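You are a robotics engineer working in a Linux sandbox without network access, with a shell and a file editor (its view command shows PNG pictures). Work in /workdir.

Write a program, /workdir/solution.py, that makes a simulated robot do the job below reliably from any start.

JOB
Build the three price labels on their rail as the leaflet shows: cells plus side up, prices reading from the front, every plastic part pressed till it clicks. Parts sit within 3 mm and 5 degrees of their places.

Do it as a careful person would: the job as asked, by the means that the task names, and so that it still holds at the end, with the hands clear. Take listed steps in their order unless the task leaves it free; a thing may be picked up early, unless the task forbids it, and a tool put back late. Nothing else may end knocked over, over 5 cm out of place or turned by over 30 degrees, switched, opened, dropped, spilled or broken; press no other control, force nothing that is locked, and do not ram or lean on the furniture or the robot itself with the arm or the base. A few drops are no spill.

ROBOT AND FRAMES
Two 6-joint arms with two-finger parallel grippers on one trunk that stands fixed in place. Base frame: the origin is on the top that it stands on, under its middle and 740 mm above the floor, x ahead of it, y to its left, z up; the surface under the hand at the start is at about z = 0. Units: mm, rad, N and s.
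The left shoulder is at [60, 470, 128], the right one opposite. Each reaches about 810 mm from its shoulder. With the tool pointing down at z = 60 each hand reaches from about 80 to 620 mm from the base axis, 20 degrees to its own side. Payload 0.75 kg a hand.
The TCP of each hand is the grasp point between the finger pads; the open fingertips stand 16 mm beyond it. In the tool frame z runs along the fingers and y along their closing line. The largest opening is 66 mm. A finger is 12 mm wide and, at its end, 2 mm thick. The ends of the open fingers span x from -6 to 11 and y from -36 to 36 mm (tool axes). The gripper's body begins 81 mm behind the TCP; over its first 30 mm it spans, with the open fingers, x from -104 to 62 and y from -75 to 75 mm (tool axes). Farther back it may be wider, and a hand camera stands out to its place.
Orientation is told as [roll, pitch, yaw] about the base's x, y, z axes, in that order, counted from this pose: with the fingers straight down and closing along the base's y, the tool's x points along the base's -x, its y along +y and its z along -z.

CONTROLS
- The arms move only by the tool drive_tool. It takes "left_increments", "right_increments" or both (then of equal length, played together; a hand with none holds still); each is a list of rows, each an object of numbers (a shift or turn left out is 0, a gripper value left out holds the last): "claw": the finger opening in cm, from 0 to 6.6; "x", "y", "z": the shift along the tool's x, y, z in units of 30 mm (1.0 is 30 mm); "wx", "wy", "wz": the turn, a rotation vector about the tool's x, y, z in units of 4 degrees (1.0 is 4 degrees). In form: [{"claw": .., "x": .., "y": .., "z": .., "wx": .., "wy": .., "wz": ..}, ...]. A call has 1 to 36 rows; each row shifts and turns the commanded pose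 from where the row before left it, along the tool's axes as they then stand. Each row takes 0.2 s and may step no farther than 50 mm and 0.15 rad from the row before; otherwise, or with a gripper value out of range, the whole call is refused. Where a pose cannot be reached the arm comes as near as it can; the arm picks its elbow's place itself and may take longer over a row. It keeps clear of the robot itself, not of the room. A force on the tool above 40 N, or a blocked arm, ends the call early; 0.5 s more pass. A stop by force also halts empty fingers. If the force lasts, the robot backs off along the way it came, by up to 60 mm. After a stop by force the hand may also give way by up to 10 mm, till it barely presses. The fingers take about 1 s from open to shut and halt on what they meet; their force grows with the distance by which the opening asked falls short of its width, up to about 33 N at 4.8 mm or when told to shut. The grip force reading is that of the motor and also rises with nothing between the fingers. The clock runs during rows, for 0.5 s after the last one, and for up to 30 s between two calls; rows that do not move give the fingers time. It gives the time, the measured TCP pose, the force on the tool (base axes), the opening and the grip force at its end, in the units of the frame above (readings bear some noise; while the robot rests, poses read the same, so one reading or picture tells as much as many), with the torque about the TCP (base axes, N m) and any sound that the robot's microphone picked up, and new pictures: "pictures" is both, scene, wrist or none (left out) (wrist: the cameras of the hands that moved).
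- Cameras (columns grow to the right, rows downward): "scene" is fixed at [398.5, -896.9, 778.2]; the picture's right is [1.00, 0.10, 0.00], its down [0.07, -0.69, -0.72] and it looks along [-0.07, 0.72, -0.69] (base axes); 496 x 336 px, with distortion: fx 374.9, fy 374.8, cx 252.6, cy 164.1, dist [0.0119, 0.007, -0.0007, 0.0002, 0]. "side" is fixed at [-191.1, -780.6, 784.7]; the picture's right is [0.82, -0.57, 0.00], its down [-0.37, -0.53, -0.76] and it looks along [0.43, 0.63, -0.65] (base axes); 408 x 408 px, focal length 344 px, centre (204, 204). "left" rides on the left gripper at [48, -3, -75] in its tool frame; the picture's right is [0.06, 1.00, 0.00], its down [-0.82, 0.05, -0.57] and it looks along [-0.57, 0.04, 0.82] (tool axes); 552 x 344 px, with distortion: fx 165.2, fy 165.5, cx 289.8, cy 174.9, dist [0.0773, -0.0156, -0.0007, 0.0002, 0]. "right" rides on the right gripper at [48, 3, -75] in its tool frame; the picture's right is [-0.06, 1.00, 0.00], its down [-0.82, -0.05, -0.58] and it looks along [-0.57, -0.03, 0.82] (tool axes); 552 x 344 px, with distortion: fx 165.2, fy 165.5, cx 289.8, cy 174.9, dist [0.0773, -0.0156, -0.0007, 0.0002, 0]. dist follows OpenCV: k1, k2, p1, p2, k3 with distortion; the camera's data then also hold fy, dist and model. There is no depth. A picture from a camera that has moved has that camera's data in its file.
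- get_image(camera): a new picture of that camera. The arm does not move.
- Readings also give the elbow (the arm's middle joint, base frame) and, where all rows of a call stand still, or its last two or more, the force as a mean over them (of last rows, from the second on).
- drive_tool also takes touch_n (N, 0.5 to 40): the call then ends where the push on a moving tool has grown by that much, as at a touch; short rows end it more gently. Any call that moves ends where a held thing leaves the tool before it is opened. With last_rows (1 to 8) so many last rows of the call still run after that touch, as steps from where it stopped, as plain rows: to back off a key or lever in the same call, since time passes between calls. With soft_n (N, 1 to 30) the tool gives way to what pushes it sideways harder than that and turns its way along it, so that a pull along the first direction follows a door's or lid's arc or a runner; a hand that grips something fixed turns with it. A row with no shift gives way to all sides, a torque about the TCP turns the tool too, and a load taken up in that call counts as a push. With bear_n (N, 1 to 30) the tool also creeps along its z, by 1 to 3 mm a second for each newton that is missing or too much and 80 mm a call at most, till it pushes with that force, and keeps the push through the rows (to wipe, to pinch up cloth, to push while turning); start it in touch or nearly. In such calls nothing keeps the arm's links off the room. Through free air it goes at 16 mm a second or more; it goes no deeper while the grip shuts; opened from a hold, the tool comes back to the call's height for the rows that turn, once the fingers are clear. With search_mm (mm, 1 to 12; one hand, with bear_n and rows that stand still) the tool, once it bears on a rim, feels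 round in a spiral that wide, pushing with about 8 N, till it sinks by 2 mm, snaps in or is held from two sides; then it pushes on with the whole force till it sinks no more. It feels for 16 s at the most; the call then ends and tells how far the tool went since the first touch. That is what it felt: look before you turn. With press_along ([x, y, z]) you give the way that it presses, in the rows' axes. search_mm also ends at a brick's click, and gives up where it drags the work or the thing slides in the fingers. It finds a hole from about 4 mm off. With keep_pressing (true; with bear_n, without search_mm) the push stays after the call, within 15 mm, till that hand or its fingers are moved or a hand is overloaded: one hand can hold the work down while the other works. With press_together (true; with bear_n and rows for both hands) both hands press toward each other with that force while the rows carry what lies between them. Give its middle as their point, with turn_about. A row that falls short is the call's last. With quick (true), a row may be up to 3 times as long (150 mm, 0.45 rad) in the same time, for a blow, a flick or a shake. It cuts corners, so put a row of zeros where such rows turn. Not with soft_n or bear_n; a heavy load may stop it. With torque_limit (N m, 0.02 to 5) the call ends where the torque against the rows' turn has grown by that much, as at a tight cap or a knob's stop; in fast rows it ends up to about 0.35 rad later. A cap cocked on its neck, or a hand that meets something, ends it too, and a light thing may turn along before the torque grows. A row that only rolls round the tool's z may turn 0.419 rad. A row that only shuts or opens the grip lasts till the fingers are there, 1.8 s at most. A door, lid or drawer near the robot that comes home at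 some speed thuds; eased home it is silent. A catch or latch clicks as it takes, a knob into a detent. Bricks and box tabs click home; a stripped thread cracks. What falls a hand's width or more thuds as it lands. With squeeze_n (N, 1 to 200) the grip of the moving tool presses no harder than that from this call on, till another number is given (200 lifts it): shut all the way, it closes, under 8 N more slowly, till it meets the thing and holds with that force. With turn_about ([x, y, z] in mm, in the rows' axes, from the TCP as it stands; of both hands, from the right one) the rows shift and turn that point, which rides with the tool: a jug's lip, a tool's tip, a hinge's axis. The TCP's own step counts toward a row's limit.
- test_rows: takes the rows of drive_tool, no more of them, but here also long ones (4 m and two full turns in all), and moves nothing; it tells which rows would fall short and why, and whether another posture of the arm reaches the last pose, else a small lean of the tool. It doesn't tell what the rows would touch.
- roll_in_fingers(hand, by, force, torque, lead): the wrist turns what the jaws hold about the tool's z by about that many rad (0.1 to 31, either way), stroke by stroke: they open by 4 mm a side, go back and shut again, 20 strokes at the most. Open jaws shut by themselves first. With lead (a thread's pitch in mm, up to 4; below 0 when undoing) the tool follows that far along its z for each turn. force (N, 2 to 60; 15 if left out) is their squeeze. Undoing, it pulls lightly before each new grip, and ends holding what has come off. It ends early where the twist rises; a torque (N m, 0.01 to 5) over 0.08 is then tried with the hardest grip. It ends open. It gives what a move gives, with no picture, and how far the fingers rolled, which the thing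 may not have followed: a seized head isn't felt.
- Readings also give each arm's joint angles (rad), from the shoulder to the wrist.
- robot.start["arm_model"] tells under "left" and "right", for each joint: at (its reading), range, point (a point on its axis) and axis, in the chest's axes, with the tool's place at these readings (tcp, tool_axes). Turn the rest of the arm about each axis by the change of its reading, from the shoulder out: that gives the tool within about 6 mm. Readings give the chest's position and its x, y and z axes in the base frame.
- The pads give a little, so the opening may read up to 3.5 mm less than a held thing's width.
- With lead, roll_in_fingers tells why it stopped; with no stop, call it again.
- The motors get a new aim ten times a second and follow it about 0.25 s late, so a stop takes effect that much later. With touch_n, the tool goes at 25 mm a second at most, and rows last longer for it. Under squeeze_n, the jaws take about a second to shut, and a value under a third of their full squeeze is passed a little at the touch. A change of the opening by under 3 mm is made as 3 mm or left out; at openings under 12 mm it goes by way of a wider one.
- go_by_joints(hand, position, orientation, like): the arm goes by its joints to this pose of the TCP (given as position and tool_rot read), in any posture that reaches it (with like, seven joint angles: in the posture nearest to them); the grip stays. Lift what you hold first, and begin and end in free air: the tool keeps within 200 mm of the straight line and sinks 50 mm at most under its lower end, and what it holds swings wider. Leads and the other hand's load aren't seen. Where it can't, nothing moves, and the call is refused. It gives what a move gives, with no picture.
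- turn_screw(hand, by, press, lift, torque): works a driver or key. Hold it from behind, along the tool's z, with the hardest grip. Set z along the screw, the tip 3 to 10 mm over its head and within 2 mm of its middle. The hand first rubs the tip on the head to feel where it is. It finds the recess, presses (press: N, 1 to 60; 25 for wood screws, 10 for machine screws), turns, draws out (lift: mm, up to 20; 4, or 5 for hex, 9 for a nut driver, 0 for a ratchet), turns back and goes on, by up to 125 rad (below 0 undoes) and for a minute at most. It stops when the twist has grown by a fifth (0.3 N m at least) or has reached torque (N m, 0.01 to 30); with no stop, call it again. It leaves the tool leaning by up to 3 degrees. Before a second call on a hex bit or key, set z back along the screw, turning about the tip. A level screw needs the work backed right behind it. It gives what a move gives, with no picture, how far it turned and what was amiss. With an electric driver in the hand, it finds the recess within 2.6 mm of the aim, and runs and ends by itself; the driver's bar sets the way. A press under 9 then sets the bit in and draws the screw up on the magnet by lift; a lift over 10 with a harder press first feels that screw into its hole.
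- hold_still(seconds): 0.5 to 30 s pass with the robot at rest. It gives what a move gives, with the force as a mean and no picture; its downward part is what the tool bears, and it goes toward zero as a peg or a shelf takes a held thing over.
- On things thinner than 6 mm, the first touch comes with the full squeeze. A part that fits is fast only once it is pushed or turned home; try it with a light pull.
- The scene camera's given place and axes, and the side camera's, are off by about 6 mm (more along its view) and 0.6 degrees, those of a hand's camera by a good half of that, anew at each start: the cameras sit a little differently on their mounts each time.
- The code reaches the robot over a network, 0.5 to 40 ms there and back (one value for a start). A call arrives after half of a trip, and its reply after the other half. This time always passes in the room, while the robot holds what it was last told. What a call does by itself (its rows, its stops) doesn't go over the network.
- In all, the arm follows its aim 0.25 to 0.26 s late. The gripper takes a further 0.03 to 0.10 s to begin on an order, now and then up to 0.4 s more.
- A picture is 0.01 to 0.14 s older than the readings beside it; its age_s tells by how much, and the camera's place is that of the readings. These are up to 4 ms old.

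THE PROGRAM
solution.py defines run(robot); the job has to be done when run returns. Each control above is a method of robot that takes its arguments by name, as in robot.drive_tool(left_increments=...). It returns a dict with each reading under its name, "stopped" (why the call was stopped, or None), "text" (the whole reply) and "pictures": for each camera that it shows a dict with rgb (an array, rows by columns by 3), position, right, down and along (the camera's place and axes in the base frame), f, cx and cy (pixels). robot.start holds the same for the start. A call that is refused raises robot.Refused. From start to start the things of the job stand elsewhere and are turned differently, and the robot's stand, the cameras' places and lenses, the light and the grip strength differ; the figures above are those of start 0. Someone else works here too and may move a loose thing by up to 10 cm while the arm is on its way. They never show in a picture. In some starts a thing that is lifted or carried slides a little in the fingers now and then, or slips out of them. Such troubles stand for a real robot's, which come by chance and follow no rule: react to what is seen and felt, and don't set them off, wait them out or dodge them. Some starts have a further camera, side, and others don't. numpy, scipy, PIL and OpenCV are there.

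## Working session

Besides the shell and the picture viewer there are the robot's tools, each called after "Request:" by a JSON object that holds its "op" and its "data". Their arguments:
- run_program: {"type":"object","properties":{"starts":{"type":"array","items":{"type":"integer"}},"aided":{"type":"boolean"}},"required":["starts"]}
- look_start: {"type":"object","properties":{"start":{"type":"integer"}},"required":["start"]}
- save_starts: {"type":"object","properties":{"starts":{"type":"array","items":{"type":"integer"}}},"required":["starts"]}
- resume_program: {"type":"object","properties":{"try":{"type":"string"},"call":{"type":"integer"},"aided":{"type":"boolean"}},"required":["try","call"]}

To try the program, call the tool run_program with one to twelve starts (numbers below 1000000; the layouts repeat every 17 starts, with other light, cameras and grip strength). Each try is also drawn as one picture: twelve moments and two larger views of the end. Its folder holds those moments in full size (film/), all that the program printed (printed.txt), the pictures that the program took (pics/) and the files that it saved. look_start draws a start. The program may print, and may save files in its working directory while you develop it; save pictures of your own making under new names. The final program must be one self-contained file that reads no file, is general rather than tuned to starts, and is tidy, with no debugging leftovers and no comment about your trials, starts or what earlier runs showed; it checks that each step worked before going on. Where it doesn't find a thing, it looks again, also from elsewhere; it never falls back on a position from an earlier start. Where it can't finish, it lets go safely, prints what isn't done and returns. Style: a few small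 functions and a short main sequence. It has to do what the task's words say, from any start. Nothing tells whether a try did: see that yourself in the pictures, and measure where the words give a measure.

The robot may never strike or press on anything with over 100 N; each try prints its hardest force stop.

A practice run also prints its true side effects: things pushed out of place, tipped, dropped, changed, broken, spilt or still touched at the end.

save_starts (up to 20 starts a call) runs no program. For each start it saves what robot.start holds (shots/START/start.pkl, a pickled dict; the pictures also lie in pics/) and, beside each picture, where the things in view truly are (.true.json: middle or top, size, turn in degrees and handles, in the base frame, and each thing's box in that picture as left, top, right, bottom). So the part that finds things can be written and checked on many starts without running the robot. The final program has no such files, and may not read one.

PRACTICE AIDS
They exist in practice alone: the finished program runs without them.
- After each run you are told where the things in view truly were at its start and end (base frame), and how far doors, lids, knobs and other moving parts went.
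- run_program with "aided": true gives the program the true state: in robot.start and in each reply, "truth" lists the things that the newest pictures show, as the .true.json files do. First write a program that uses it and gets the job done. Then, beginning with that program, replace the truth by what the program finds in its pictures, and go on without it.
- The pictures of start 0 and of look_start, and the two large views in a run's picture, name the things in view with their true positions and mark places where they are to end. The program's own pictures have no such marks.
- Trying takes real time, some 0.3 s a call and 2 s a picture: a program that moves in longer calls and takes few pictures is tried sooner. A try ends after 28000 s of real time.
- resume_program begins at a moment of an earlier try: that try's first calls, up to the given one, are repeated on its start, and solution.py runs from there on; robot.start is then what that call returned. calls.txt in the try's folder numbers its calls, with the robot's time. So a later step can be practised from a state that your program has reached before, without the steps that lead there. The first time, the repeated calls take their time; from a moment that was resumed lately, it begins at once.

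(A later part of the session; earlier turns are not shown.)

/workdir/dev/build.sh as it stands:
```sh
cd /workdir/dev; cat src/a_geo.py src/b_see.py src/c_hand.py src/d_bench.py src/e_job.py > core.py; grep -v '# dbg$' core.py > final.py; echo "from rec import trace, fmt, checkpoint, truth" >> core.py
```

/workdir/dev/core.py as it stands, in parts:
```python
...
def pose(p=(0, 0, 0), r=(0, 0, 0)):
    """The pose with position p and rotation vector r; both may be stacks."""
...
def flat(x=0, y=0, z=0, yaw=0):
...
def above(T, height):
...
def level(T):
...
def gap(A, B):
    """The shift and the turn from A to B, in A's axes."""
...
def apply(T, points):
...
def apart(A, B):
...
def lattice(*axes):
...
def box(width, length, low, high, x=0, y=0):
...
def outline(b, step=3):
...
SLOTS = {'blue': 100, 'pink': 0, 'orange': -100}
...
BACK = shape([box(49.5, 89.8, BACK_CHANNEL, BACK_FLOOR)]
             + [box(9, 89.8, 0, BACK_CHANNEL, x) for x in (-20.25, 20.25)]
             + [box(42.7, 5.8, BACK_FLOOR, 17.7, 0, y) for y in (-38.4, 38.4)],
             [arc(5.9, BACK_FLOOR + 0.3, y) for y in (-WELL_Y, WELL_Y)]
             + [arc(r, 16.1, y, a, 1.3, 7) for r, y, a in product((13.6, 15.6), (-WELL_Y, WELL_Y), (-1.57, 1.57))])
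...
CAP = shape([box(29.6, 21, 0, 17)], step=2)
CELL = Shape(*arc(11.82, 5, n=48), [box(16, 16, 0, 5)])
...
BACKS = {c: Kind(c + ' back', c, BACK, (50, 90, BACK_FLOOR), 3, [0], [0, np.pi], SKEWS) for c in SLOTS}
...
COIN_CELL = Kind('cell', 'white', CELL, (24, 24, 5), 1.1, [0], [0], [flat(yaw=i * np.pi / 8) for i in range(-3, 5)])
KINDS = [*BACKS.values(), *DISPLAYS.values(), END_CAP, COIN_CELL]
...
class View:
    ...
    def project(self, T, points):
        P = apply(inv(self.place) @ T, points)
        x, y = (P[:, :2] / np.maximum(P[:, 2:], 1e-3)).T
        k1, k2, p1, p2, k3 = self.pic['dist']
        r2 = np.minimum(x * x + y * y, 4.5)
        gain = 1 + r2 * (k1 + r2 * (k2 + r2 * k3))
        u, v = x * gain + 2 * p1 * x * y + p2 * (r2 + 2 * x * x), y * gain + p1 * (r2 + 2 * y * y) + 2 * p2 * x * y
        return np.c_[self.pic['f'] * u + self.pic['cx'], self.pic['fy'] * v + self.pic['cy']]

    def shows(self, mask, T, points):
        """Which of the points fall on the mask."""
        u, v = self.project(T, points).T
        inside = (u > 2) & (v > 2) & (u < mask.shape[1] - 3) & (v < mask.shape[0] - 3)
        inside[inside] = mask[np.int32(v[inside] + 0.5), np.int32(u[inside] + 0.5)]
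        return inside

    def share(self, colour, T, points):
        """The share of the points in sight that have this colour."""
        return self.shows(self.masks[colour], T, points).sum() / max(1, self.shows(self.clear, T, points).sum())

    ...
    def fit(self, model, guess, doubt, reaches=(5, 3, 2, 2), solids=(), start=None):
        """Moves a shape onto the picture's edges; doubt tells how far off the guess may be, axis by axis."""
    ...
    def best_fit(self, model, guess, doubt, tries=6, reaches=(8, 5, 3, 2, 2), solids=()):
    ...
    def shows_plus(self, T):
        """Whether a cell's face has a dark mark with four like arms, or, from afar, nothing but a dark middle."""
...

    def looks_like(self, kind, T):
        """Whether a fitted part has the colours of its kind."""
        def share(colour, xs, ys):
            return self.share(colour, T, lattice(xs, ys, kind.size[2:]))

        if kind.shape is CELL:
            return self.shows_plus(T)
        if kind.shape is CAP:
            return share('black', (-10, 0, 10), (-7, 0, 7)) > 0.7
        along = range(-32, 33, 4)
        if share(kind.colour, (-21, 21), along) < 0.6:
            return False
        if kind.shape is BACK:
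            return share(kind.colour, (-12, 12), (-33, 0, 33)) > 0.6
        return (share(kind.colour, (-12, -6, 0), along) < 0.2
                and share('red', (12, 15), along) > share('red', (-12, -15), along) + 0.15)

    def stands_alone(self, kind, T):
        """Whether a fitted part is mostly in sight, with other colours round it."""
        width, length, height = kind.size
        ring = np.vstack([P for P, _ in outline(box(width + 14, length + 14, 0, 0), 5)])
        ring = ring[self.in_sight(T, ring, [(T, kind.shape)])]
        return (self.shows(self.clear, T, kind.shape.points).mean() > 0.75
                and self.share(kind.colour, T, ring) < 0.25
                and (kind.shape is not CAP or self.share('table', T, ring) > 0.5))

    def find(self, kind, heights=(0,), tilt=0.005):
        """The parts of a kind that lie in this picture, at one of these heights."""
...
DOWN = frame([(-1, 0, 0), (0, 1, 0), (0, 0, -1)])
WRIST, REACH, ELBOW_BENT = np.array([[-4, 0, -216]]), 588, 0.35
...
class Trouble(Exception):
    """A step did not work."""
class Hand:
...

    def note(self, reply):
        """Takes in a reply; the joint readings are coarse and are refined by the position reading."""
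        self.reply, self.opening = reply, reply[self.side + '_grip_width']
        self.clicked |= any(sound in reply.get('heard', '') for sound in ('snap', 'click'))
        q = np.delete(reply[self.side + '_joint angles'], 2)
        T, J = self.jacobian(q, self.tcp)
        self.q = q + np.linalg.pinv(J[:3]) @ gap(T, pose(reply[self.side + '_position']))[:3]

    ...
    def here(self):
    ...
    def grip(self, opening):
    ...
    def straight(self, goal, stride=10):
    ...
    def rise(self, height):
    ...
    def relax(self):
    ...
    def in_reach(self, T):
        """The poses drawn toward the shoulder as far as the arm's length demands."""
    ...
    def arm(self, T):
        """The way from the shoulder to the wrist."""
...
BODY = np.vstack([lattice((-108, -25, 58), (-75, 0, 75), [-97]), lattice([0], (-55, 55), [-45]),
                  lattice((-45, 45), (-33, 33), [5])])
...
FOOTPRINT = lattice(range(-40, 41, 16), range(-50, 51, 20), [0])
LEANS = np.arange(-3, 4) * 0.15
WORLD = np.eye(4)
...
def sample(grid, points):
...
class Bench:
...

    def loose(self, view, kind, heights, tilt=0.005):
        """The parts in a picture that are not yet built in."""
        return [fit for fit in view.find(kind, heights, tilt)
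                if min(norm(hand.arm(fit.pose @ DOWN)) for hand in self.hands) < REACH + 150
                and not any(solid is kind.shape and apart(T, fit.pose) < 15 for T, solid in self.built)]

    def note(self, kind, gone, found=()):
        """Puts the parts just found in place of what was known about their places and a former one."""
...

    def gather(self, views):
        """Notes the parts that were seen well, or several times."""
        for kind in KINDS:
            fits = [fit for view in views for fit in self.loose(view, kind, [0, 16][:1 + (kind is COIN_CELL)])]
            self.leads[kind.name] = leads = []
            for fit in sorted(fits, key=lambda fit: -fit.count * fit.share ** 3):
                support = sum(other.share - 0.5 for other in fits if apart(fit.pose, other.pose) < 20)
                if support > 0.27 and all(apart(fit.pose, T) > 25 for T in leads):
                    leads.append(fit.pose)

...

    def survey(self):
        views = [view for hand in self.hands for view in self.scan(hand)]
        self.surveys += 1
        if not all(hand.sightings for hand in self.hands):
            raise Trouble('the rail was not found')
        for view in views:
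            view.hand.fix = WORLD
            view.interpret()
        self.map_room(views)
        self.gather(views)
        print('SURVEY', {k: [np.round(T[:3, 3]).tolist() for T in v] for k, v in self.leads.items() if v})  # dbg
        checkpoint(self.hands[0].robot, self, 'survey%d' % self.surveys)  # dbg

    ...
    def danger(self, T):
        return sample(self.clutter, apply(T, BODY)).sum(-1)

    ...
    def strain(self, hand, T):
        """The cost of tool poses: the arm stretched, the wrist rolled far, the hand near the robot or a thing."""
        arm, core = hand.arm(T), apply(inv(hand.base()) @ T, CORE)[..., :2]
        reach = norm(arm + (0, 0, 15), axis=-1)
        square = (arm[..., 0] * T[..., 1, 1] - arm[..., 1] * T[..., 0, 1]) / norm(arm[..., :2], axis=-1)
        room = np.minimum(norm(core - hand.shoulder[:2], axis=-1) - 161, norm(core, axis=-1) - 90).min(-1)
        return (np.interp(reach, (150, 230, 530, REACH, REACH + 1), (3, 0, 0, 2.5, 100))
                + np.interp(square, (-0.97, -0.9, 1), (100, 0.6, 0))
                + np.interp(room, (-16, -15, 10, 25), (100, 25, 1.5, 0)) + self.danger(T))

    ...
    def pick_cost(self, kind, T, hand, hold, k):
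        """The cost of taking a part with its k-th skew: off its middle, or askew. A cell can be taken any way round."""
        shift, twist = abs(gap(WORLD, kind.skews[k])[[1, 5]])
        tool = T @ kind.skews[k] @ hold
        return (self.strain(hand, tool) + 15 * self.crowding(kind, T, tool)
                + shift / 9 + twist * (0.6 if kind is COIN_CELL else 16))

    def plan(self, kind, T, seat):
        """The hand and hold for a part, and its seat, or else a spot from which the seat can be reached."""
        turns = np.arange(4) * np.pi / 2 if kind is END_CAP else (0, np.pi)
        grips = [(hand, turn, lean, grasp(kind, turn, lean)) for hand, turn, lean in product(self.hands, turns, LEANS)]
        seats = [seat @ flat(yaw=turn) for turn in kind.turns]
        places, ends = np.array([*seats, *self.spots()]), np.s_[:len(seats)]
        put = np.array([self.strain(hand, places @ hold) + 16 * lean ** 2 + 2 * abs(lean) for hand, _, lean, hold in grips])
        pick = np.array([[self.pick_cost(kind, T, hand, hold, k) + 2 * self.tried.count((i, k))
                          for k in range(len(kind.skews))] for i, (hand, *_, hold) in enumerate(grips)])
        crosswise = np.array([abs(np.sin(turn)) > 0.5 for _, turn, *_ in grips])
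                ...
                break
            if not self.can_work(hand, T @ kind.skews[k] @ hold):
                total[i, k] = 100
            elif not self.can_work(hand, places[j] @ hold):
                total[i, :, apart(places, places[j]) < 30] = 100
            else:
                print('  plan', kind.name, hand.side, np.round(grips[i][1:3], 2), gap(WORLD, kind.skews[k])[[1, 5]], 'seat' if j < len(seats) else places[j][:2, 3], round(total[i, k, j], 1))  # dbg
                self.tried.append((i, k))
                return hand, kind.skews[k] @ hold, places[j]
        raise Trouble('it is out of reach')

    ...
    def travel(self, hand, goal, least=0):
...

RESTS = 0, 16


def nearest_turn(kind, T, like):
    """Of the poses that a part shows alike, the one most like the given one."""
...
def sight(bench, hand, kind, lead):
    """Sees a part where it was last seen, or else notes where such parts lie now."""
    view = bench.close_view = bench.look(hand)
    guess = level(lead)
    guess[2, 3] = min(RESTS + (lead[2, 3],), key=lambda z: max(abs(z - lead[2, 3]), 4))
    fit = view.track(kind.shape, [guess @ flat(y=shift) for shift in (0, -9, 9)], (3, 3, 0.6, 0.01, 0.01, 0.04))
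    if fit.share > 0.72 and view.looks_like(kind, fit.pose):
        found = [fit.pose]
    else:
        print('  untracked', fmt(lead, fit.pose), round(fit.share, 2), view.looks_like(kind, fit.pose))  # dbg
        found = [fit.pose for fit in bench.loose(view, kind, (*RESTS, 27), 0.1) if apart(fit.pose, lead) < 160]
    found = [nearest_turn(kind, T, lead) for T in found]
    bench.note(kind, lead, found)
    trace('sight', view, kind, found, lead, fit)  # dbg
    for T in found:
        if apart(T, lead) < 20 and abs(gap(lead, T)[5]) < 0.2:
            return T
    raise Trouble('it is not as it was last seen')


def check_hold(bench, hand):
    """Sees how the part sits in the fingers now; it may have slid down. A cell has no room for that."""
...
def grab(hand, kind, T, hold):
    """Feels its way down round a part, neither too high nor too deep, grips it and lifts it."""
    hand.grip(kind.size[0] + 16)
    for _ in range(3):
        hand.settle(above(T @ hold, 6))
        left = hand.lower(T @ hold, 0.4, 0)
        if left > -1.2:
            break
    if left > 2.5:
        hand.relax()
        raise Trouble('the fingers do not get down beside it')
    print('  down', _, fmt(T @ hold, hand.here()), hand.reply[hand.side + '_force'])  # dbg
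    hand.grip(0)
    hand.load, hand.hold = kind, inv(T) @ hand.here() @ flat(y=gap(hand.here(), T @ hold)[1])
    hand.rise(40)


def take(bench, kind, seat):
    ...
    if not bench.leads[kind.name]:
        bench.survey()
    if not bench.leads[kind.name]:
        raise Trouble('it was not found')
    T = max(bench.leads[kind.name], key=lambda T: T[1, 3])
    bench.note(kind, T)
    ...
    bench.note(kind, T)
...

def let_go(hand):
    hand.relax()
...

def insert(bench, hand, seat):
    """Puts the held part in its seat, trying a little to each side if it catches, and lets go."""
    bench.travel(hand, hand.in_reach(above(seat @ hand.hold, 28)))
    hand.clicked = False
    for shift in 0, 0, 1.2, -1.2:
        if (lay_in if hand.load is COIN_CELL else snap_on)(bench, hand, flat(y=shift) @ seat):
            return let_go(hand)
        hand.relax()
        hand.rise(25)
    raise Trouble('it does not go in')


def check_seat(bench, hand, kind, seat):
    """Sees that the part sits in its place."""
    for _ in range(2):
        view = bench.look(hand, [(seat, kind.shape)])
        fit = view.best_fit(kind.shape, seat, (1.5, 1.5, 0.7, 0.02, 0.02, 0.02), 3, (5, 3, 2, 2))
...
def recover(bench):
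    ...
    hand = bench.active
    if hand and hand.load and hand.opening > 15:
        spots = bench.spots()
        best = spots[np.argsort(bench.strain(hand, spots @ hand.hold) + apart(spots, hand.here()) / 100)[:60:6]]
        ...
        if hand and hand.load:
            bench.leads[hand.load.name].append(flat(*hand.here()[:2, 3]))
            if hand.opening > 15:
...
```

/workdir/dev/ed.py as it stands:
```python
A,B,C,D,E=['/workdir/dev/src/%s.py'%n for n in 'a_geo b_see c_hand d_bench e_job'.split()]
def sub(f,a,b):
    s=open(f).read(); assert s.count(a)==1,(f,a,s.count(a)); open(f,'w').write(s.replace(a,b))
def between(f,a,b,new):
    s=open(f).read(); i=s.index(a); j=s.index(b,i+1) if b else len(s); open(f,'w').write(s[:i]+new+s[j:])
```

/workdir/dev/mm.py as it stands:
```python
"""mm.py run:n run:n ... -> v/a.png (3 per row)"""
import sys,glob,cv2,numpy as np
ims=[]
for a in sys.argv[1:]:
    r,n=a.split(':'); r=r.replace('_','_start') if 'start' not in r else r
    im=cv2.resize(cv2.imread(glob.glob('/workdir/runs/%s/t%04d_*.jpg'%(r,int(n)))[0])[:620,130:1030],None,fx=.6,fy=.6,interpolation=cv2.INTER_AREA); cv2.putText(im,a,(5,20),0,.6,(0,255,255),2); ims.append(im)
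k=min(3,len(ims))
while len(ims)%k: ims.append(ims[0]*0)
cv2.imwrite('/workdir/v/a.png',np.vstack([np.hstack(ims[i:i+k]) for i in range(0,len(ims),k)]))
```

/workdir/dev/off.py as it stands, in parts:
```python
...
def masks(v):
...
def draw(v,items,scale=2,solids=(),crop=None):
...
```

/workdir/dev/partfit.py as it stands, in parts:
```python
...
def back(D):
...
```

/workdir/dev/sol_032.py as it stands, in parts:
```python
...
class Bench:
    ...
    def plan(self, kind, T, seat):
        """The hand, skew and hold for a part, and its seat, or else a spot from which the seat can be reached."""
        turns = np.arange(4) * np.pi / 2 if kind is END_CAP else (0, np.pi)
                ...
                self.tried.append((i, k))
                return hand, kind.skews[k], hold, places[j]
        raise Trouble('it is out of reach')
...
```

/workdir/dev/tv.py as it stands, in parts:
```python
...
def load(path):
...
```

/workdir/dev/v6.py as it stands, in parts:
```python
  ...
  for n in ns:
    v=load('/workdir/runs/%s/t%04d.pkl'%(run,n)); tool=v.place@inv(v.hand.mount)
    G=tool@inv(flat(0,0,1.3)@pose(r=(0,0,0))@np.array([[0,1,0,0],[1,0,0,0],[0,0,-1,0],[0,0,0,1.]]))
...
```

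```bash
cd /workdir && for s in 53 46; do echo == $s; sed -n '/CHECKPOINT s3/,/CHECKPOINT s9/p' runs/038_start$s/out.txt | grep -E "plan|down|lowered|pressed|drawn|^cell|CHECK|stopped" | cut -c1-110; done
```

```text
== 53
CHECKPOINT s3 249
  plan cell right [0. 0.] [ 0.   -0.39] seat 1.4
  down 0 [ 0.34 -0.78  0.24  0.15  0.6   0.12] [0.3, -1.5, 2.4]
  lowered 1.9 [-0.06  1.05  3.91  8.97  0.39  0.01] [-4.3, -9.2, 10.5]
  pressed [-0.38 -2.33  3.82  7.7   0.06  0.16] [1.8, 4.8, 15.6]
   #320 drive_tool stopped in row 2 (right hand): the held thing left the tool; the commanded pose is now the 
cell: stopped in row 2 (right hand): the held thing left the tool; the commanded pose is now the measured one
  plan cell right [0. 0.] [0. 0.] seat 0.1
  down 0 [ 0.94  0.44  0.8  -0.28  0.71 -0.03] [-1.3, -2.5, 0.6]
  lowered 0.8 [-0.24  0.85  2.77  8.92  1.05  0.01] [-1.6, -2.1, 1.0]
  pressed [-0.22 -1.26  1.29  7.84  0.67  0.09] [2.9, 5.0, 10.8]
CHECKPOINT s4 405
  plan cell right [0. 0.] [ 0.   -0.39] seat 0.7
  down 0 [ 0.24 -0.24  0.26  0.16  0.55 -0.08] [-0.9, -1.6, 0.6]
  lowered 0.9 [ 0.7   2.8   2.86  9.77  0.38 -0.07] [0.3, 1.2, 8.0]
  pressed [ 0.3  -4.17  3.14  7.83  0.15  0.2 ] [0.0, 0.9, 15.6]
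  lowered 1.2 [ 0.56  2.09  3.2   8.97  0.57 -0.12] [-1.4, -5.3, 8.2]
  pressed [-0.07 -5.23  3.42  6.77  0.81  0.23] [-2.3, -3.2, 14.9]
  lowered 0.9 [0.59 1.91 2.88 8.45 0.78 0.04] [-1.3, 0.0, 6.5]
  pressed [-0.36 -4.33  2.91  6.55  0.86  0.21] [-1.2, -1.8, 12.7]
  lowered 0.9 [ 0.67  1.9   2.87  8.86  0.17 -0.18] [-1.2, -3.0, 5.8]
  pressed [ 0.31 -4.61  2.7   7.06  0.33  0.11] [-0.2, -1.6, 12.4]
cell: it does not go in
  plan cell right [ 0.   -0.15] [0. 0.] seat 1.3
  down 0 [-0.95 -0.11  0.2   0.17  0.08 -0.14] [0.0, -0.4, 0.9]
  lowered 0.4 [-0.3   1.33  2.39  9.04  0.57 -0.09] [-2.4, -3.7, 2.4]
  pressed [ 0.08 -1.15  1.    7.72  0.14  0.24] [1.2, 4.1, 9.1]
CHECKPOINT s5 674
  plan cell right [0. 0.] [0. 0.] seat 0.3
  down 0 [ 0.1   0.75  0.72 -0.39  0.64  0.14] [-0.9, -0.9, 0.9]
  lowered 1.0 [-1.11  0.18  2.97  8.93  0.85  0.02] [-2.2, -2.0, 0.6]
  pressed [-0.36 -1.62  1.5   7.84  0.61 -0.09] [0.5, 3.6, 9.6]
CHECKPOINT s6 760
  plan cell right [0. 0.] [0. 0.] seat 0.3
  down 0 [ 0.19 -0.    0.1  -0.34  0.91 -0.04] [0.6, -1.6, 1.0]
  lowered 0.8 [ 0.22  2.03  2.8  10.    0.66 -0.04] [0.0, -0.6, 0.5]
  pressed [-0.26 -1.07  0.73  8.53  0.41  0.21] [3.6, 6.7, 9.0]
CHECKPOINT s7 842
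  plan cell right [0. 0.] [ 0.   -0.79] seat 0.8
  down 0 [ 0.87  0.28  0.66  0.31  1.4  -0.03] [-0.9, -1.4, -0.4]
  lowered 0.3 [-0.6   3.02  2.29  9.13  1.24 -0.29] [-2.0, 0.3, 5.9]
  pressed [-1.54  2.26  1.88  7.75  1.04  0.05] [-0.9, 5.0, 11.3]
  pressed [-2.04  2.17  2.17  6.3   0.6   0.47] [-2.3, 4.9, 14.5]
  pressed [-0.1  -2.06  3.72  4.38 -0.16  0.2 ] [-3.0, 1.6, 19.6]
CHECKPOINT s8 926
  plan cell right [0.  0.3] [ 0.   -0.79] seat 4.0
cell: the fingers do not get down beside it
  plan cell right [0.  0.3] [ 0.   -1.18] seat 4.6
  down 0 [ 0.84 -0.39  0.81  0.26  1.42  0.01] [-1.0, -0.3, 1.3]
  lowered 1.0 [-1.07  1.74  2.94  9.16  1.05 -0.25] [-2.4, -0.2, 2.9]
  pressed [-1.7   0.73  2.23  8.11  0.72  0.03] [-0.9, 3.6, 15.6]
  pressed [-0.52 -0.11  1.68  7.02 -0.07  0.26] [-2.2, 2.5, 13.0]
  pressed [-0.49 -0.12  1.49  6.18 -0.6   0.09] [-0.7, 4.9, 15.4]
CHECKPOINT s9 1025
== 46
CHECKPOINT s3 315
  plan cell left [3.14 0.  ] [0. 0.] seat 0.2
  down 0 [ 0.14  0.62  0.25 -0.13  0.56  0.05] [-0.3, 1.9, 1.0]
  lowered 1.2 [ 0.12 -1.28  3.24 -8.36  0.01  0.03] [-2.1, 5.0, 10.3]
  pressed [-0.47  1.67  1.55 -7.29 -0.22 -0.5 ] [1.4, -5.9, 9.1]
CHECKPOINT s4 401
  plan cell right [0. 0.] [0. 0.] seat 0.8
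  down 0 [ 1.14 -0.    0.37 -0.29  0.68 -0.09] [-0.7, -2.6, 0.0]
  lowered 0.3 [-0.93  0.93  2.33  9.99  0.42 -0.26] [-2.4, -3.6, 2.2]
  pressed [-0.14 -0.82  1.06  9.17 -0.23  0.27] [3.2, 8.5, 6.9]
CHECKPOINT s5 483
  plan cell right [0. 0.] [ 0.   -1.18] seat 1.7
  down 0 [-0.05 -0.49  0.6   0.52  0.37 -0.02] [0.0, -1.6, 0.7]
  lowered 0.3 [-0.62  2.57  2.28  9.04  0.47  0.01] [-3.3, -2.2, 2.0]
  pressed [-1.78 -0.82  3.91  7.29  0.33  0.19] [-0.5, 1.1, 15.3]
  lowered 0.6 [-0.23  2.19  2.55  8.86  0.83 -0.19] [-2.2, -2.6, 2.6]
  pressed [-0.73 -1.78  3.95  7.25  0.53  0.15] [-1.0, 3.2, 15.8]
  lowered 0.1 [-0.78  1.54  2.09  9.02  0.86 -0.09] [-1.0, -2.8, 2.7]
  pressed [-2.23 -0.75  4.07  7.73  0.5   0.22] [-0.6, 2.9, 16.8]
  lowered 2.2 [-0.53  1.59  4.21  8.64  0.81 -0.13] [-2.2, -5.7, 12.8]
  pressed [-0.64 -0.8   4.21  7.55  0.46 -0.08] [0.1, 3.2, 12.5]
cell: it does not go in
  plan cell right [0. 0.] [ 0.   -0.39] seat 0.6
  down 1 [ 1.8  -0.18  1.05  0.16  1.08 -0.01] [-0.1, -3.9, -0.1]
  lowered 1.8 [-0.09  2.08  3.77  8.44  0.58 -0.04] [-1.4, -6.1, 9.6]
  pressed [ 0.02 -3.85  3.62  6.65  0.57  0.22] [-0.6, 0.9, 11.9]
  lowered 1.7 [0.93 1.86 3.68 9.18 0.47 0.06] [-2.0, -3.4, 8.1]
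  pressed [-0.2  -4.61  3.32  7.38  0.87  0.04] [-0.9, 0.5, 11.8]
  lowered 1.2 [ 0.15  1.99  3.19  9.1   0.31 -0.15] [-1.9, -5.1, 8.6]
  pressed [-1.22 -2.52  3.32  7.54  0.14  0.47] [-0.8, 1.4, 14.9]
CHECKPOINT s6 822
  plan cell right [0. 0.] [ 0.   -0.39] seat 0.4
  down 0 [-0.4   0.13 -0.19  0.48  0.81 -0.  ] [0.3, -1.2, 2.1]
  lowered 0.9 [-0.75  0.19  2.94  8.81  0.24 -0.07] [-1.6, -1.8, 0.4]
  pressed [-0.66 -1.41  2.02  7.89 -0.14  0.41] [1.9, 4.8, 13.5]
CHECKPOINT s7 895
  plan cell right [0. 0.] [0. 0.] seat 0.3
  down 0 [ 0.72  0.17  0.15 -0.23  1.21  0.02] [0.8, -0.7, 2.1]
  lowered 0.2 [-0.5   0.83  2.15  8.57  0.51  0.2 ] [-0.9, -0.8, 1.3]
  pressed [-0.05 -1.17  0.63  7.59  0.18  0.38] [1.5, 4.9, 6.6]
CHECKPOINT s8 974
  plan cell right [0. 0.] [ 0.   -0.39] seat 0.5
  down 0 [ 0.09  1.35 -0.08 -1.29  0.72  0.08] [-2.2, -0.2, 0.5]
  lowered 1.0 [ 0.1   1.79  2.97  8.8   0.47 -0.18] [-0.9, -2.6, 4.2]
  pressed [-0.47 -1.09  2.96  7.33  0.28  0.37] [-1.3, 3.0, 13.2]
CHECKPOINT s9 1065
```

```bash
cd /workdir && grep -v "stops so far: 2, the hardest at 50 N$" runs/038_start36/out.txt | sed -n 28,42p | cut -c1-220; python dev/cl.py 038_36 210 262 left "pink label" | cut -c1-170 | awk 'NR<14 || NR%5==0'; ls runs/038_start36/*.jpg | tail -3
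grep -h "pressed True\|pressed False" runs/03[358]_start*/out.txt | python -c "
import sys,re,numpy as np
F=[]
for l in sys.stdin:
    f=eval(l[l.rindex('['):]); F.append((np.linalg.norm(f),f[2],'True' in l))
F=np.array(F); print(len(F),(F[:,2]==0).sum(),np.percentile(F[:,0],[50,90,97,100]),np.percentile(F[:,1],[50,90,97,100])); print(F[F[:,0]>27])"
```

```text
pink back: stopped in row 5 (left hand): the force on the tool passed its limit at 40 N (the readings are from after the stop); the commanded pose is now the measured one
   #218 go_by_joints stops so far: 1, the hardest at 40 N
   #220 drive_tool heard: pop | stops so far: 2, the hardest at 50 N | stopped in row 4 (left hand): the force on the tool passed its limit at 50 N (the readings are from after the stop); the commanded pose is now the me
  plan pink back right [0. 0.] [0. 0.] seat 9.3
  untracked [4.18 3.2  0.15 0.41 0.01 0.29] 0.62 True
  #249 sight r 0 0.62/190 w65.9  rail [ 0.61 -0.41  0.55 -0.05 -0.24  0.02] 0.85/559
pink back: it is not as it was last seen
SURVEY {'orange back': [[-157.0, 189.0, -2.0]], 'blue display': [[88.0, -188.0, -0.0]], 'pink display': [[-44.0, -347.0, -2.0]], 'orange display': [[188.0, -307.0, 1.0]], 'end cap': [[99.0, 56.0, 0.0], [100.0, -65.0, 0.0
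CHECKPOINT survey2 311
pink back: it was not found
SURVEY {'orange back': [[-158.0, 189.0, -1.0]], 'blue display': [[89.0, -187.0, -1.0]], 'pink display': [[-44.0, -347.0, -0.0]], 'orange display': [[188.0, -307.0, -0.0]], 'end cap': [[99.0, -66.0, 0.0], [98.0, 54.0, 1.0
CHECKPOINT survey3 373
pink back: it was not found
SURVEY {'orange back': [[-158.0, 188.0, 0.0]], 'blue display': [[88.0, -187.0, 0.0]], 'pink display': [[-43.0, -347.0, -1.0]], 'orange display': [[188.0, -307.0, -0.0]], 'end cap': [[99.0, -67.0, 0.0], [98.0, 57.0, 0.0]]
CHECKPOINT survey4 435
210 dr 3 [ 5.4 -0.6  5.5] [ 277.8 -156.5   40.7] [7.2, -18.5, 23.7] 49.1 ([280.0, -160.0, 25.0], 90.0, 0, [16.0, 35.0])  
211 dr 3 [ 5.3 -0.6  5.5] [ 277.7 -156.5   40.6] [5.8, -17.2, 24.0] 49.1 ([280.0, -160.0, 25.0], 90.0, 0, [16.0, 35.0])  
212 dr 3 [ 5.3 -0.6  5.5] [ 277.7 -156.6   40.5] [7.2, -21.9, 25.6] 49.1 ([280.0, -160.0, 25.0], 90.0, 0, [16.0, 35.0])  
213 dr 4 [-56.5   6.3 -61.5] [ 277.9 -156.3   39.8] [1.9, -3.7, 0.8] 49.1 ([280.0, -160.0, 24.0], 90.0, 0, [15.0, 34.0])  snap
214 dr 6 [ -5.8  -3.  -24. ] [ 277.9 -156.2   39.8] [1.7, -2.9, 2.7] 49.1 ([280.0, -160.0, 24.0], 90.0, 0, [15.0, 34.0]) stopped in row 5 (left hand): the force on the to
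215 go 0 0 [ 277.9 -156.2   39.8] [1.5, -5.7, 1.1] 49.1 ([280.0, -160.0, 24.0], 90.0, 0, [15.0, 34.0])  
218 go 0 0 [ 277.9 -156.2   39.8] [2.2, -4.9, 1.4] 49.1 ([280.0, -160.0, 24.0], 90.0, 0, [15.0, 34.0])  
220 dr 18 [ 94.1  85.5 -65.2] [ 277.9 -147.5   46.3] [-1.8, 3.7, -0.4] 49.6 ([280.0, -160.0, 29.0], 90.0, 0, [20.0, 39.0]) stopped in row 4 (left hand): the force on the 
221 go 0 0 [ 277.8 -149.7   43.1] [5.3, -10.7, 2.2] 49.1 ([280.0, -162.0, 27.0], 90.0, 3, [16.0, 39.0])  
222 dr 2 [10.5 -0.6 15.5] [ 278.2 -148.3   42.4] [0.3, -0.2, 6.5] 49.1 ([280.0, -160.0, 26.0], 90.0, 3, [15.0, 38.0])  
223 dr 2 [-0.5 -0.2  0.4] [ 278.2 -148.2   42.3] [-1.0, 1.5, 7.4] 49.1 ([280.0, -160.0, 26.0], 90.0, 3, [15.0, 38.0])  
224 dr 2 [-0.6 -0.2  0.4] [ 278.1 -148.2   42.3] [-5.4, 12.4, 6.1] 49.1 ([280.0, -160.0, 26.0], 90.0, 3, [15.0, 38.0])  
225 dr 2 [-0.6 -0.1  0.4] [ 278.1 -148.4   42.3] [0.1, 2.7, 8.4] 49.1 ([280.0, -161.0, 26.0], 90.0, 3, [15.0, 38.0])  
227 dr 2 [-0.4 -0.1  0.4] [ 278.2 -148.6   42.1] [1.0, 3.0, 12.2] 49.1 ([280.0, -161.0, 26.0], 90.0, 2, [15.0, 37.0])  
232 dr 2 [-0.3 -0.1  0.4] [ 278.3 -148.7   42.3] [-1.6, 8.7, 13.7] 49.1 ([280.0, -161.0, 26.0], 90.0, 2, [15.0, 38.0])  
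237 dr 7 [-0.  0. -0.] [ 278.4 -148.3   42.7] [-1.4, 2.5, -0.2] 65.9 ([280.0, -160.0, 26.0], 90.0, 0, [16.0, 35.0])  
248 dr 0 0 [256.2 463.2 265.9] [1.7, -0.5, 0.4] 65.9 ([280.0, -160.0, 26.0], 90.0, 0, [16.0, 35.0])  
255 dr 8 [-60.7  35.8  57.3] [333.  497.7 215.8] [1.2, 0.7, 0.1] 65.9 ([280.0, -160.0, 26.0], 90.0, 0, [16.0, 35.0])  
261 go 0 0 [335.5 432.5 228.9] [-0.6, -0.3, -0.3] 65.9 ([280.0, -160.0, 26.0], 90.0, 0, [16.0, 35.0])  
runs/038_start36/t0182_hold.jpg
runs/038_start36/t0185_hold.jpg
runs/038_start36/t0249_sight.jpg
162 1 [19.30440364 23.45688375 27.44844121 34.45010885] [18.8   22.39  24.317 25.6  ]
[[28.83834253 23.          1.        ]
 [30.29026246 25.5         1.        ]
 [31.49492023 24.3         1.        ]
 [30.25789153 22.1         1.        ]
 [34.45010885 25.6         0.        ]
 [27.16376263 22.9         1.        ]]
```

```bash
cd /workdir && ls runs/035_start52/*.jpg | tail -4; python dev/mm.py 038_36:249 035_52:$(ls runs/035_start52/*.jpg | tail -1 | sed 's/.*t0*\([0-9]*\)_.*/\1/') 035_53:1719
```

```text
runs/035_start52/t0975_sight.jpg
runs/035_start52/t0977_sight.jpg
runs/035_start52/t0993_hold.jpg
runs/035_start52/t1008_sight.jpg
```

View /workdir/v/a.png

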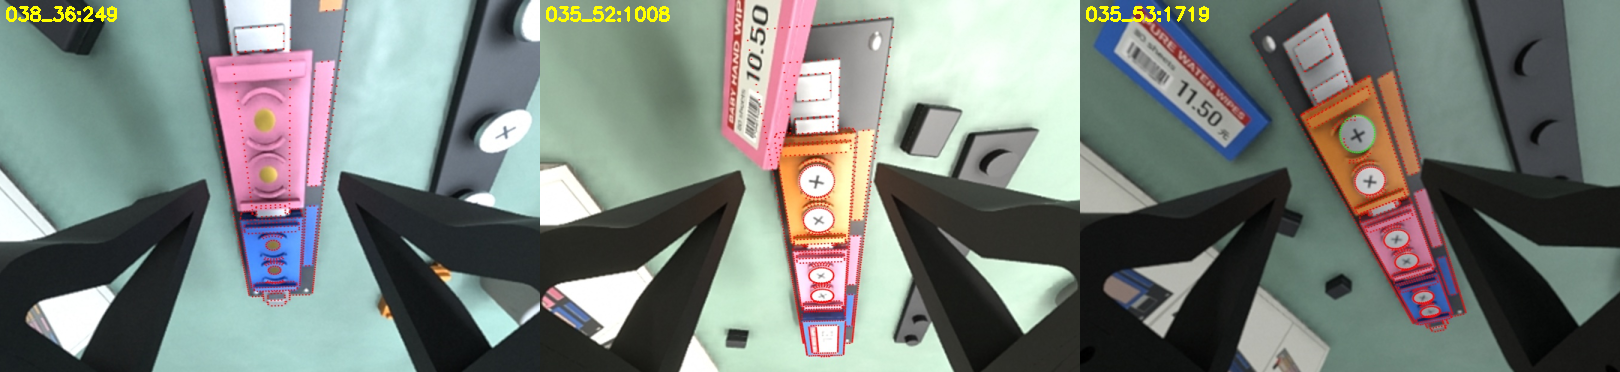

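```bash
cd /workdir/dev && cat > /tmp/e.py <<'E'
import sys; sys.path.insert(0,'/workdir/dev')
from ed import *
# stack-agnostic projection
sub(B,"x, y = (P[:, :2] / np.maximum(P[:, 2:], 1e-3)).T","x, y = np.moveaxis(P[..., :2] / np.maximum(P[..., 2:], 1e-3), -1, 0)")
sub(B,"return np.c_[self.pic['f'] * u + self.pic['cx'], self.pic['fy'] * v + self.pic['cy']]","return np.stack([self.pic['f'] * u + self.pic['cx'], self.pic['fy'] * v + self.pic['cy']], -1)")
sub(B,"u, v = self.project(T, points).T\n        inside","u, v = np.moveaxis(self.project(T, points), -1, 0)\n        inside")
sub(B,"        return self.shows(self.masks[colour], T, points).sum() / max(1, self.shows(self.clear, T, points).sum())",
"""        coloured, seen = (self.shows(mask, T, points).sum(-1) for mask in (self.masks[colour], self.clear))
        return coloured / np.maximum(1, seen)""")
between(B,"    def looks_like(","    def stands_alone(",'''    def likeness(self, kind, T):
        """By how much a plastic part, in one pose or many, passes each test of its colours."""
        def share(colour, xs, ys):
            return self.share(colour, T, lattice(xs, ys, kind.size[2:]))

        if kind.shape is CAP:
            return [share('black', (-10, 0, 10), (-7, 0, 7)) - 0.7]
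        along = range(-32, 33, 4)
        rim = share(kind.colour, (-21, 21), along) - 0.6
        if kind.shape is BACK:
            return [rim, share(kind.colour, (-12, 12), (-33, 0, 33)) - 0.6]
        return [rim, 0.2 - share(kind.colour, (-12, -6, 0), along),
                share('red', (12, 15), along) - share('red', (-12, -15), along) - 0.15]

    def looks_like(self, kind, T):
        return self.shows_plus(T) if kind.shape is CELL else min(self.likeness(kind, T)) > 0

''')
open(B,'a').write('''
    def search(self, kind):
        """A back or a display that leans, or lies on the rail: random poses are bred for their colours and fitted."""
        rng, rays = np.random.default_rng(0), self.hand.rays[self.masks[kind.colour]] @ self.place[:3, :3].T
        if (rays[:, 2] < -0.3).sum() < 50:
            return []
        rays, z = rng.choice(rays[rays[:, 2] < -0.3], 4000), rng.uniform(0, 35, (4000, 1))
        T = pose(self.place[:3, 3] + rays * (z + 11 - self.place[2, 3]) / rays[:, 2:] - (0, 0, 11),
                 rng.uniform(-np.pi, np.pi, (4000, 1)) * (0, 0, 1))
        inner, outer = (np.vstack([P for P, _ in outline(box(50 + d, 90 + d, z, z), 8)]) for d, z in ((-6, 11), (12, 6)))
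        for spread in np.geomspace(1, 0.1, 12):
            jolt = rng.normal(0, spread, (len(T), 6)) * (10, 10, 6, 0.25, 0.2, 0.2)
            T = T @ pose(jolt[:, :3], jolt[:, 3:])
            T = T[(T[:, 2, 2] > 0.6) & (apply(T, inner)[..., 2].min(-1) > 0) & (T[:, 2, 3] < 45)]
            score = (sum(self.likeness(kind, T)) + self.shows(self.masks[kind.colour], T, inner).mean(-1)
                     - 1.5 * self.share(kind.colour, T, outer))
            T = np.repeat(T[np.argsort(-score)[:150]], 10, 0)
        fits = [self.fit(kind.shape, guess, (5, 5, 5, 0.2, 0.2, 0.1), (8, 6, 4, 3, 2, 1.5)) for guess in T[::60]]
        fits = [fit for fit in fits if fit.share > 0.6 and self.looks_like(kind, fit.pose)]
        return sorted(fits, key=lambda fit: -fit.snug * fit.count)[:1]
''')
# strain, plan
sub(D,"np.interp(reach, (150, 230, 530, REACH, REACH + 1), (3, 0, 0, 2.5, 100))","np.interp(reach, (150, 230, 530, 560, REACH, REACH + 1), (3, 0, 0, 1.5, 7, 100))")
sub(D,"+ shift / 9 + twist * (0.6 if kind is COIN_CELL else 16))","+ shift / 9 + twist * (0.6 if kind is COIN_CELL and T[2, 3] < 22 else 16))")
sub(D,"A cell can be taken any way round.","A cell can be taken any way round, unless it lies on a back.")
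sub(D,'''"""The hand and hold for a part, and its seat, or else a spot from which the seat can be reached."""''','''"""The hand, skew and hold for a part, and its seat, or else a spot from which the seat can be reached."""''')
sub(D,"return hand, kind.skews[k] @ hold, places[j]","return hand, kind.skews[k], hold, places[j]")
between(E,"    T = max(bench.leads[kind.name]","def let_go(",'''    T = max(bench.leads[kind.name], key=lambda T: (apart(T, seat) < 50, T[1, 3]))
    bench.note(kind, T)
    hand, skew, hold, goal = bench.plan(kind, T, seat)
    hold = skew @ hold
    crowding = bench.crowding(kind, T, T @ hold)
    bench.travel(hand, hand.in_reach(above(T @ hold, 60)))
    T = sight(bench, hand, kind, T)
    if bench.crowding(kind, T, T @ hold) > crowding + 0.2:
        raise Trouble('there is no room for the fingers')
    hand.straight(hand.in_reach(above(T @ hold, 24)))
    T = sight(bench, hand, kind, T)
    grab(hand, kind, T, hold)
    if kind is COIN_CELL:
        hand.hold = inv(skew) @ hand.hold
    bench.note(kind, T)
    check_hold(bench, hand)
    return hand, goal


''')
E
python /tmp/e.py && sh build.sh && cat > w6.py <<'E'
import sys,time,cv2
sys.path.insert(0,'/workdir/dev')
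from tv import *
import off
ims=[]
for a in sys.argv[1:]:
    r,n=a.split(':'); v=load('/workdir/runs/%s/t%04d.pkl'%(r.replace('_','_start'),int(n)))
    kind=[k for k in KINDS if k.name==v.kind][0]; t=time.time(); F=v.search(kind)
    print(a,kind.name,'%.1fs'%(time.time()-t),[(gap(np.eye(4),f.pose)[:3],np.degrees(np.arccos(f.pose[2,2])).round(),round(f.share,2),f.count) for f in F],[gap(T,f.pose)*[1,1,1,57,57,57] for T in v.found[:1] for f in F])
    ims.append(cv2.resize(off.draw(v,[(f.pose,kind.shape,(0,255,0)) for f in F],2,[(f.pose,kind.shape) for f in F])[:620,130:1030],None,fx=.6,fy=.6,interpolation=cv2.INTER_AREA))
k=min(3,len(ims))
while len(ims)%k: ims.append(ims[0]*0)
cv2.imwrite('/workdir/v/a.png',np.vstack([np.hstack(ims[i:i+k]) for i in range(0,min(9,len(ims)),k)]))
E
python w6.py 038_36:249 035_52:1008 035_52:975 038_36:156 038_36:92 035_52:977
```

```text
038_36:249 pink back 0.7s [(array([-1.53,  0.53, 20.91]), np.float64(5.0), np.float64(0.67), np.int64(165))] []
035_52:1008 pink display 0.6s [(array([  25.14, -175.86,   15.74]), np.float64(44.0), np.float64(0.91), np.int64(144))] []
035_52:975 pink display 0.6s [(array([ 214.65, -235.11,   -1.75]), np.float64(2.0), np.float64(1.0), np.int64(182))] [array([ 0.23, -0.15, -0.73, -0.05, -1.59,  0.02])]
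038_36:156 pink back 0.6s [(array([ 32.31, 293.47,  -1.32]), np.float64(0.0), np.float64(0.92), np.int64(219))] [array([ -0.01,  -0.35,  -0.47,   0.07,   0.4 , 179.03])]
038_36:92 blue back 0.6s [(array([-77.41, 361.96,  -1.86]), np.float64(2.0), np.float64(0.9), np.int64(276))] [array([ -0.02,  -1.05,  -1.66,   0.82,   3.05, 178.77])]
035_52:977 pink display 0.6s [(array([ 214.51, -235.  ,   -2.03]), np.float64(0.0), np.float64(0.99), np.int64(182))] [array([ 0.03, -0.09, -0.5 , -0.34, -0.28, -0.04])]
```

View /workdir/v/a.png

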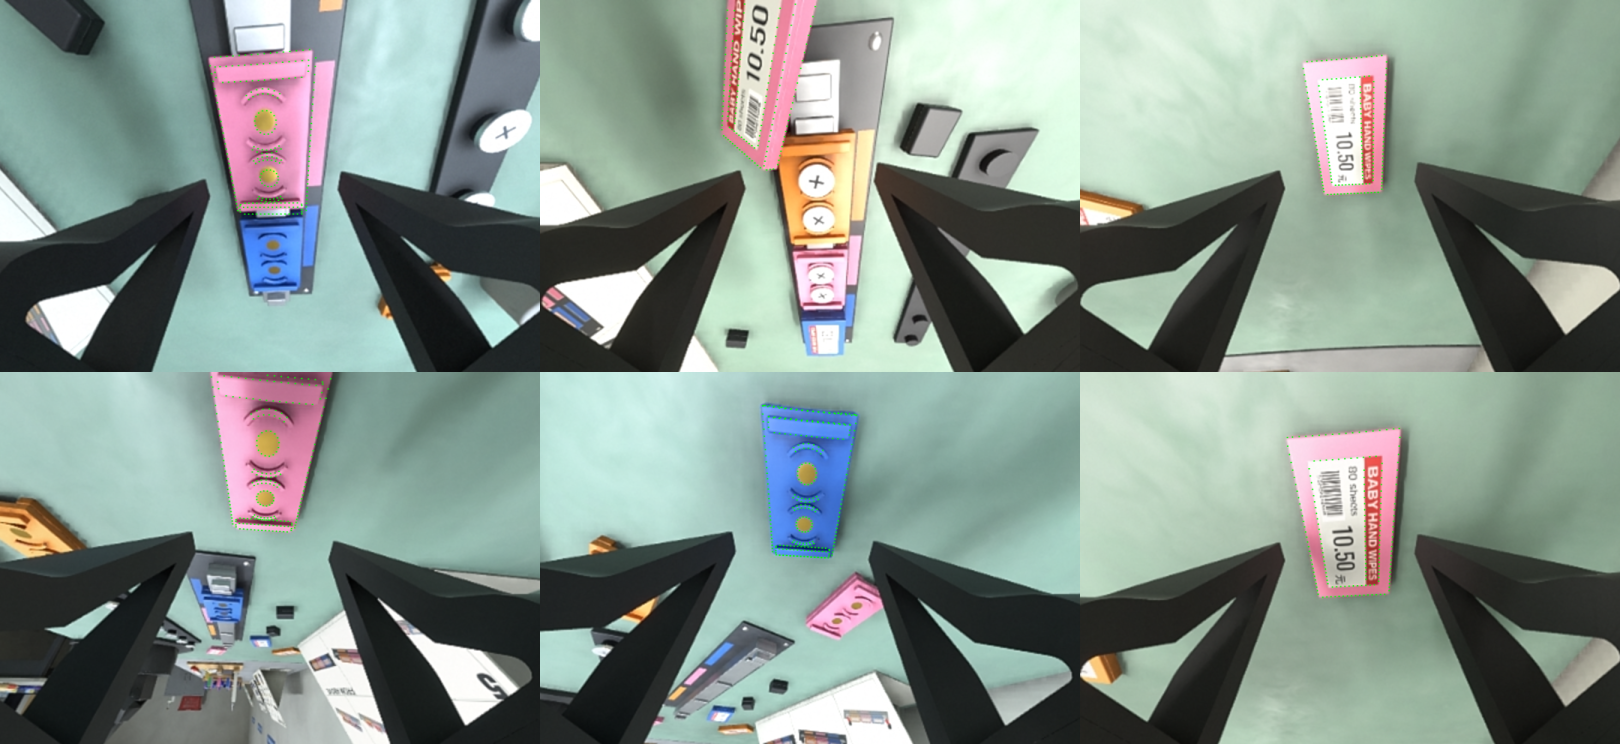

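```bash
cd /workdir/dev && cat > /tmp/e.py <<'E'
import sys; sys.path.insert(0,'/workdir/dev')
from ed import *
between(B,"        fits = [self.fit(kind.shape, guess, (5, 5, 5, 0.2","",'''        fits = [self.best_fit(kind.shape, guess, (4, 4, 4, 0.12, 0.08, 0.06), 6, (6, 4, 3, 2, 1.5)) for guess in T[::200]]
        fits = [fit for fit in fits if fit.share > 0.6 and self.looks_like(kind, fit.pose)]
        return sorted(fits, key=lambda fit: -fit.snug * fit.count)[:1]
''')
between(D,"    def loose(","    def note(",'''    def loose(self, view, kind, heights, tilt=0.005, anyhow=False):
        """The parts in a picture that are not yet built in."""
        fits = list(view.find(kind, heights, tilt))
        if anyhow and not fits and kind.colour in SLOTS:
            fits = view.search(kind)
        return [fit for fit in fits if min(norm(hand.arm(fit.pose @ DOWN)) for hand in self.hands) < REACH + 150
                and not any(solid is kind.shape and apart(T, fit.pose) < 15 for T, solid in self.built)]

''')
sub(D,"def gather(self, views):","def gather(self, views, wanted):")
sub(D,"            fits = [fit for view in views for fit in self.loose(view, kind, [0, 16][:1 + (kind is COIN_CELL)])]",
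"""            heights, anyhow = RESTS if kind is COIN_CELL else [0], kind is wanted and self.surveys > 1
            fits = [fit for view in views for fit in self.loose(view, kind, heights, anyhow=anyhow)]""")
sub(D,"def survey(self):","def survey(self, wanted):")
sub(D,"self.gather(views)","self.gather(views, wanted)")
sub(D,"LEANS = np.arange(-3, 4) * 0.15","LEANS, RESTS = np.arange(-3, 4) * 0.15, (0, 16)")
sub(E,"RESTS = 0, 16\n\n\n","")
sub(D,"        return sample(self.clutter, apply(T, BODY)).sum(-1)","""        body = apply(T, BODY)
        return sample(self.clutter, body).sum(-1) + 100 * (body[..., :9, 2].min(-1) < 8)""")
sub(E,"bench.survey()","bench.survey(kind)")
sub(E,"found = [fit.pose for fit in bench.loose(view, kind, (*RESTS, 27), 0.1) if apart(fit.pose, lead) < 160]",
"found = [fit.pose for fit in bench.loose(view, kind, (*RESTS, 27), 0.1, True) if apart(fit.pose, lead) < 160]")
sub(E,"abs(gap(lead, T)[5]) < 0.2:","norm(gap(lead, T)[3:]) < 0.2:")
sub(E,"    if left > 2.5:\n","    if left > 2.5 + 6 * norm(T[:2, 2]):\n")
sub(E,"    hand.grip(0)\n    hand.load, hand.hold = kind,","    hand.grip(0)\n    hand.clicked = False\n    hand.load, hand.hold = kind,")
between(E,"def insert(","def check_seat(",'''def insert(bench, hand, seat):
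    """Puts the held part in its seat, trying a little to each side if it catches, and lets go."""
    bench.travel(hand, hand.in_reach(above(seat @ hand.hold, 28)))
    for shift in 0, 0, 1.2, -1.2:
        home = False
        with suppress(Trouble):
            home = (lay_in if hand.load is COIN_CELL else snap_on)(bench, hand, flat(y=shift) @ seat)
        hand.relax()
        if home or hand.clicked or hand.opening < 15:
            return let_go(hand)
        hand.rise(25)
    raise Trouble('it does not go in')


''')
sub(E,'''    """Sees that the part sits in its place."""
    for _ in range(2):
''','''    """Sees that the part sits in its place; a plastic part must have clicked."""
    for _ in range(2 * (hand.clicked or kind is COIN_CELL)):
''')
sub(E,"    if hand and hand.load and hand.opening > 15:\n        spots","    if hand and hand.load and hand.opening > 15 and not hand.clicked:\n        spots")
sub(E,"bench.leads[hand.load.name].append(flat(*hand.here()[:2, 3]))","below = level(hand.here() @ inv(hand.hold))\n            bench.leads[hand.load.name].append(above(below, -below[2, 3]))")
E
python /tmp/e.py && sh build.sh && python w6.py 038_36:249 035_52:1008 035_52:975 038_36:156; grep -n "996\|1008" -A1 ../runs/035_start52/out.txt | cut -c1-200; python cl.py 035_52 993 1000 right "pink price" | cut -c1-200; grep CHECK ../runs/035_start52/out.txt | head -12 | tr '\n' ' '
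```

```text
038_36:249 pink back 0.9s [] []
035_52:1008 pink display 0.8s [(array([  25.26, -175.71,   15.52]), np.float64(44.0), np.float64(0.88), np.int64(140))] []
035_52:975 pink display 0.8s [(array([ 214.61, -235.12,   -1.81]), np.float64(1.0), np.float64(1.0), np.int64(182))] [array([ 0.19, -0.15, -0.79, -0.02, -1.35,  0.01])]
038_36:156 pink back 0.8s [(array([ 32.3 , 293.31,  -1.51]), np.float64(0.0), np.float64(0.92), np.int64(219))] [array([-0.05, -0.51, -0.65, -0.24,  0.26, -0.04])]
151:   #996 drive_tool stopped in row 11 (right hand): the held thing left the tool; the commanded pose is now the measured one
152-pink display: stopped in row 11 (right hand): the held thing left the tool; the commanded pose is now the measured one
--
155:  #1008 sight r 0 0.39/72 w65.3  rail [ 0.26 -0.68  0.04  0.02  0.07  0.04] 0.88/1170
156-pink display: it is not as it was last seen
993 dr 1 [-0. -0.  0.] [ 541.5 -296.7   57.6] [4.0, 1.3, -0.3] 49.2 ([542.0, -296.0, 43.0], -91.0, 0, [37.0, 49.0])  
994 go 0 0 [ 541.9 -296.6   57.6] [1.8, 0.9, -0.8] 49.2 ([542.0, -296.0, 43.0], -91.0, 0, [37.0, 49.0])  
996 dr 17 [ 234.4 -221.7  -12.4] [ 332.2 -195.4   80. ] [0.6, -0.4, 0.0] 0.0 ([359.0, -238.0, 21.0], -112.0, 44, [-1.0, 42.0]) stopped in row 11 (right hand): the held thing left the tool; the command
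997 go 0 0 [ 331.9 -195.7   80. ] [-0.9, 0.4, -1.8] 0.0 ([359.0, -238.0, 21.0], -112.0, 44, [-1.0, 42.0])  
998 dr 4 [-0.3 -0.3 -0. ] [ 331.9 -195.6   80.2] [0.9, 0.5, -1.2] 0.0 ([359.0, -238.0, 21.0], -112.0, 44, [-1.0, 42.0])  
999 dr 7 [ 0.  0. -0.] [ 332.2 -195.8   80.5] [1.2, 1.6, -1.5] 65.3 ([359.0, -238.0, 21.0], -112.0, 44, [-1.0, 42.0])  
1000 dr 8 [  3.1   0.5 -45.6] [ 331.9 -195.7  128.4] [1.4, 0.3, 0.3] 65.3 ([359.0, -238.0, 21.0], -112.0, 44, [-1.0, 42.0])  
CHECKPOINT survey1 81 CHECKPOINT s1 139 CHECKPOINT s2 186 CHECKPOINT survey2 311 CHECKPOINT s3 360 CHECKPOINT s4 450 CHECKPOINT s5 554 CHECKPOINT s6 640 CHECKPOINT s7 737 CHECKPOINT s8 836 CHECKPOINT s9 907 CHECKPOINT s10 967 
```

```bash
cd /workdir/dev && cat > /tmp/t.py <<'E'
import sys; sys.path.insert(0,'/workdir/dev')
from tv import *
import cv2
v=load('/workdir/runs/038_start36/t0249.pkl'); k=BACKS['pink']
f=v.fit(BACK,flat(0,0,16.5),(4,4,4,.1,.1,.1)); print(gap(np.eye(4),f.pose),f.share,f.count,f.snug,v.likeness(k,f.pose))
im=v.rgb.copy(); im[v.masks['pink']]=(255,0,255); im[v.masks['red']]=(255,0,0); im[v.masks['white']]=(255,255,0)
cv2.imwrite('/workdir/v/a.png',cv2.resize(np.uint8(np.hstack([v.rgb[:220,180:380],im[:220,180:380]]))[...,::-1],None,fx=3,fy=3))
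E
python /tmp/t.py
```

```text
[ 0.1   0.4  15.74  0.   -0.    0.  ] 0.9166666666666666 242 0.7517522462180155 [np.float64(0.4), np.float64(0.4)]
```

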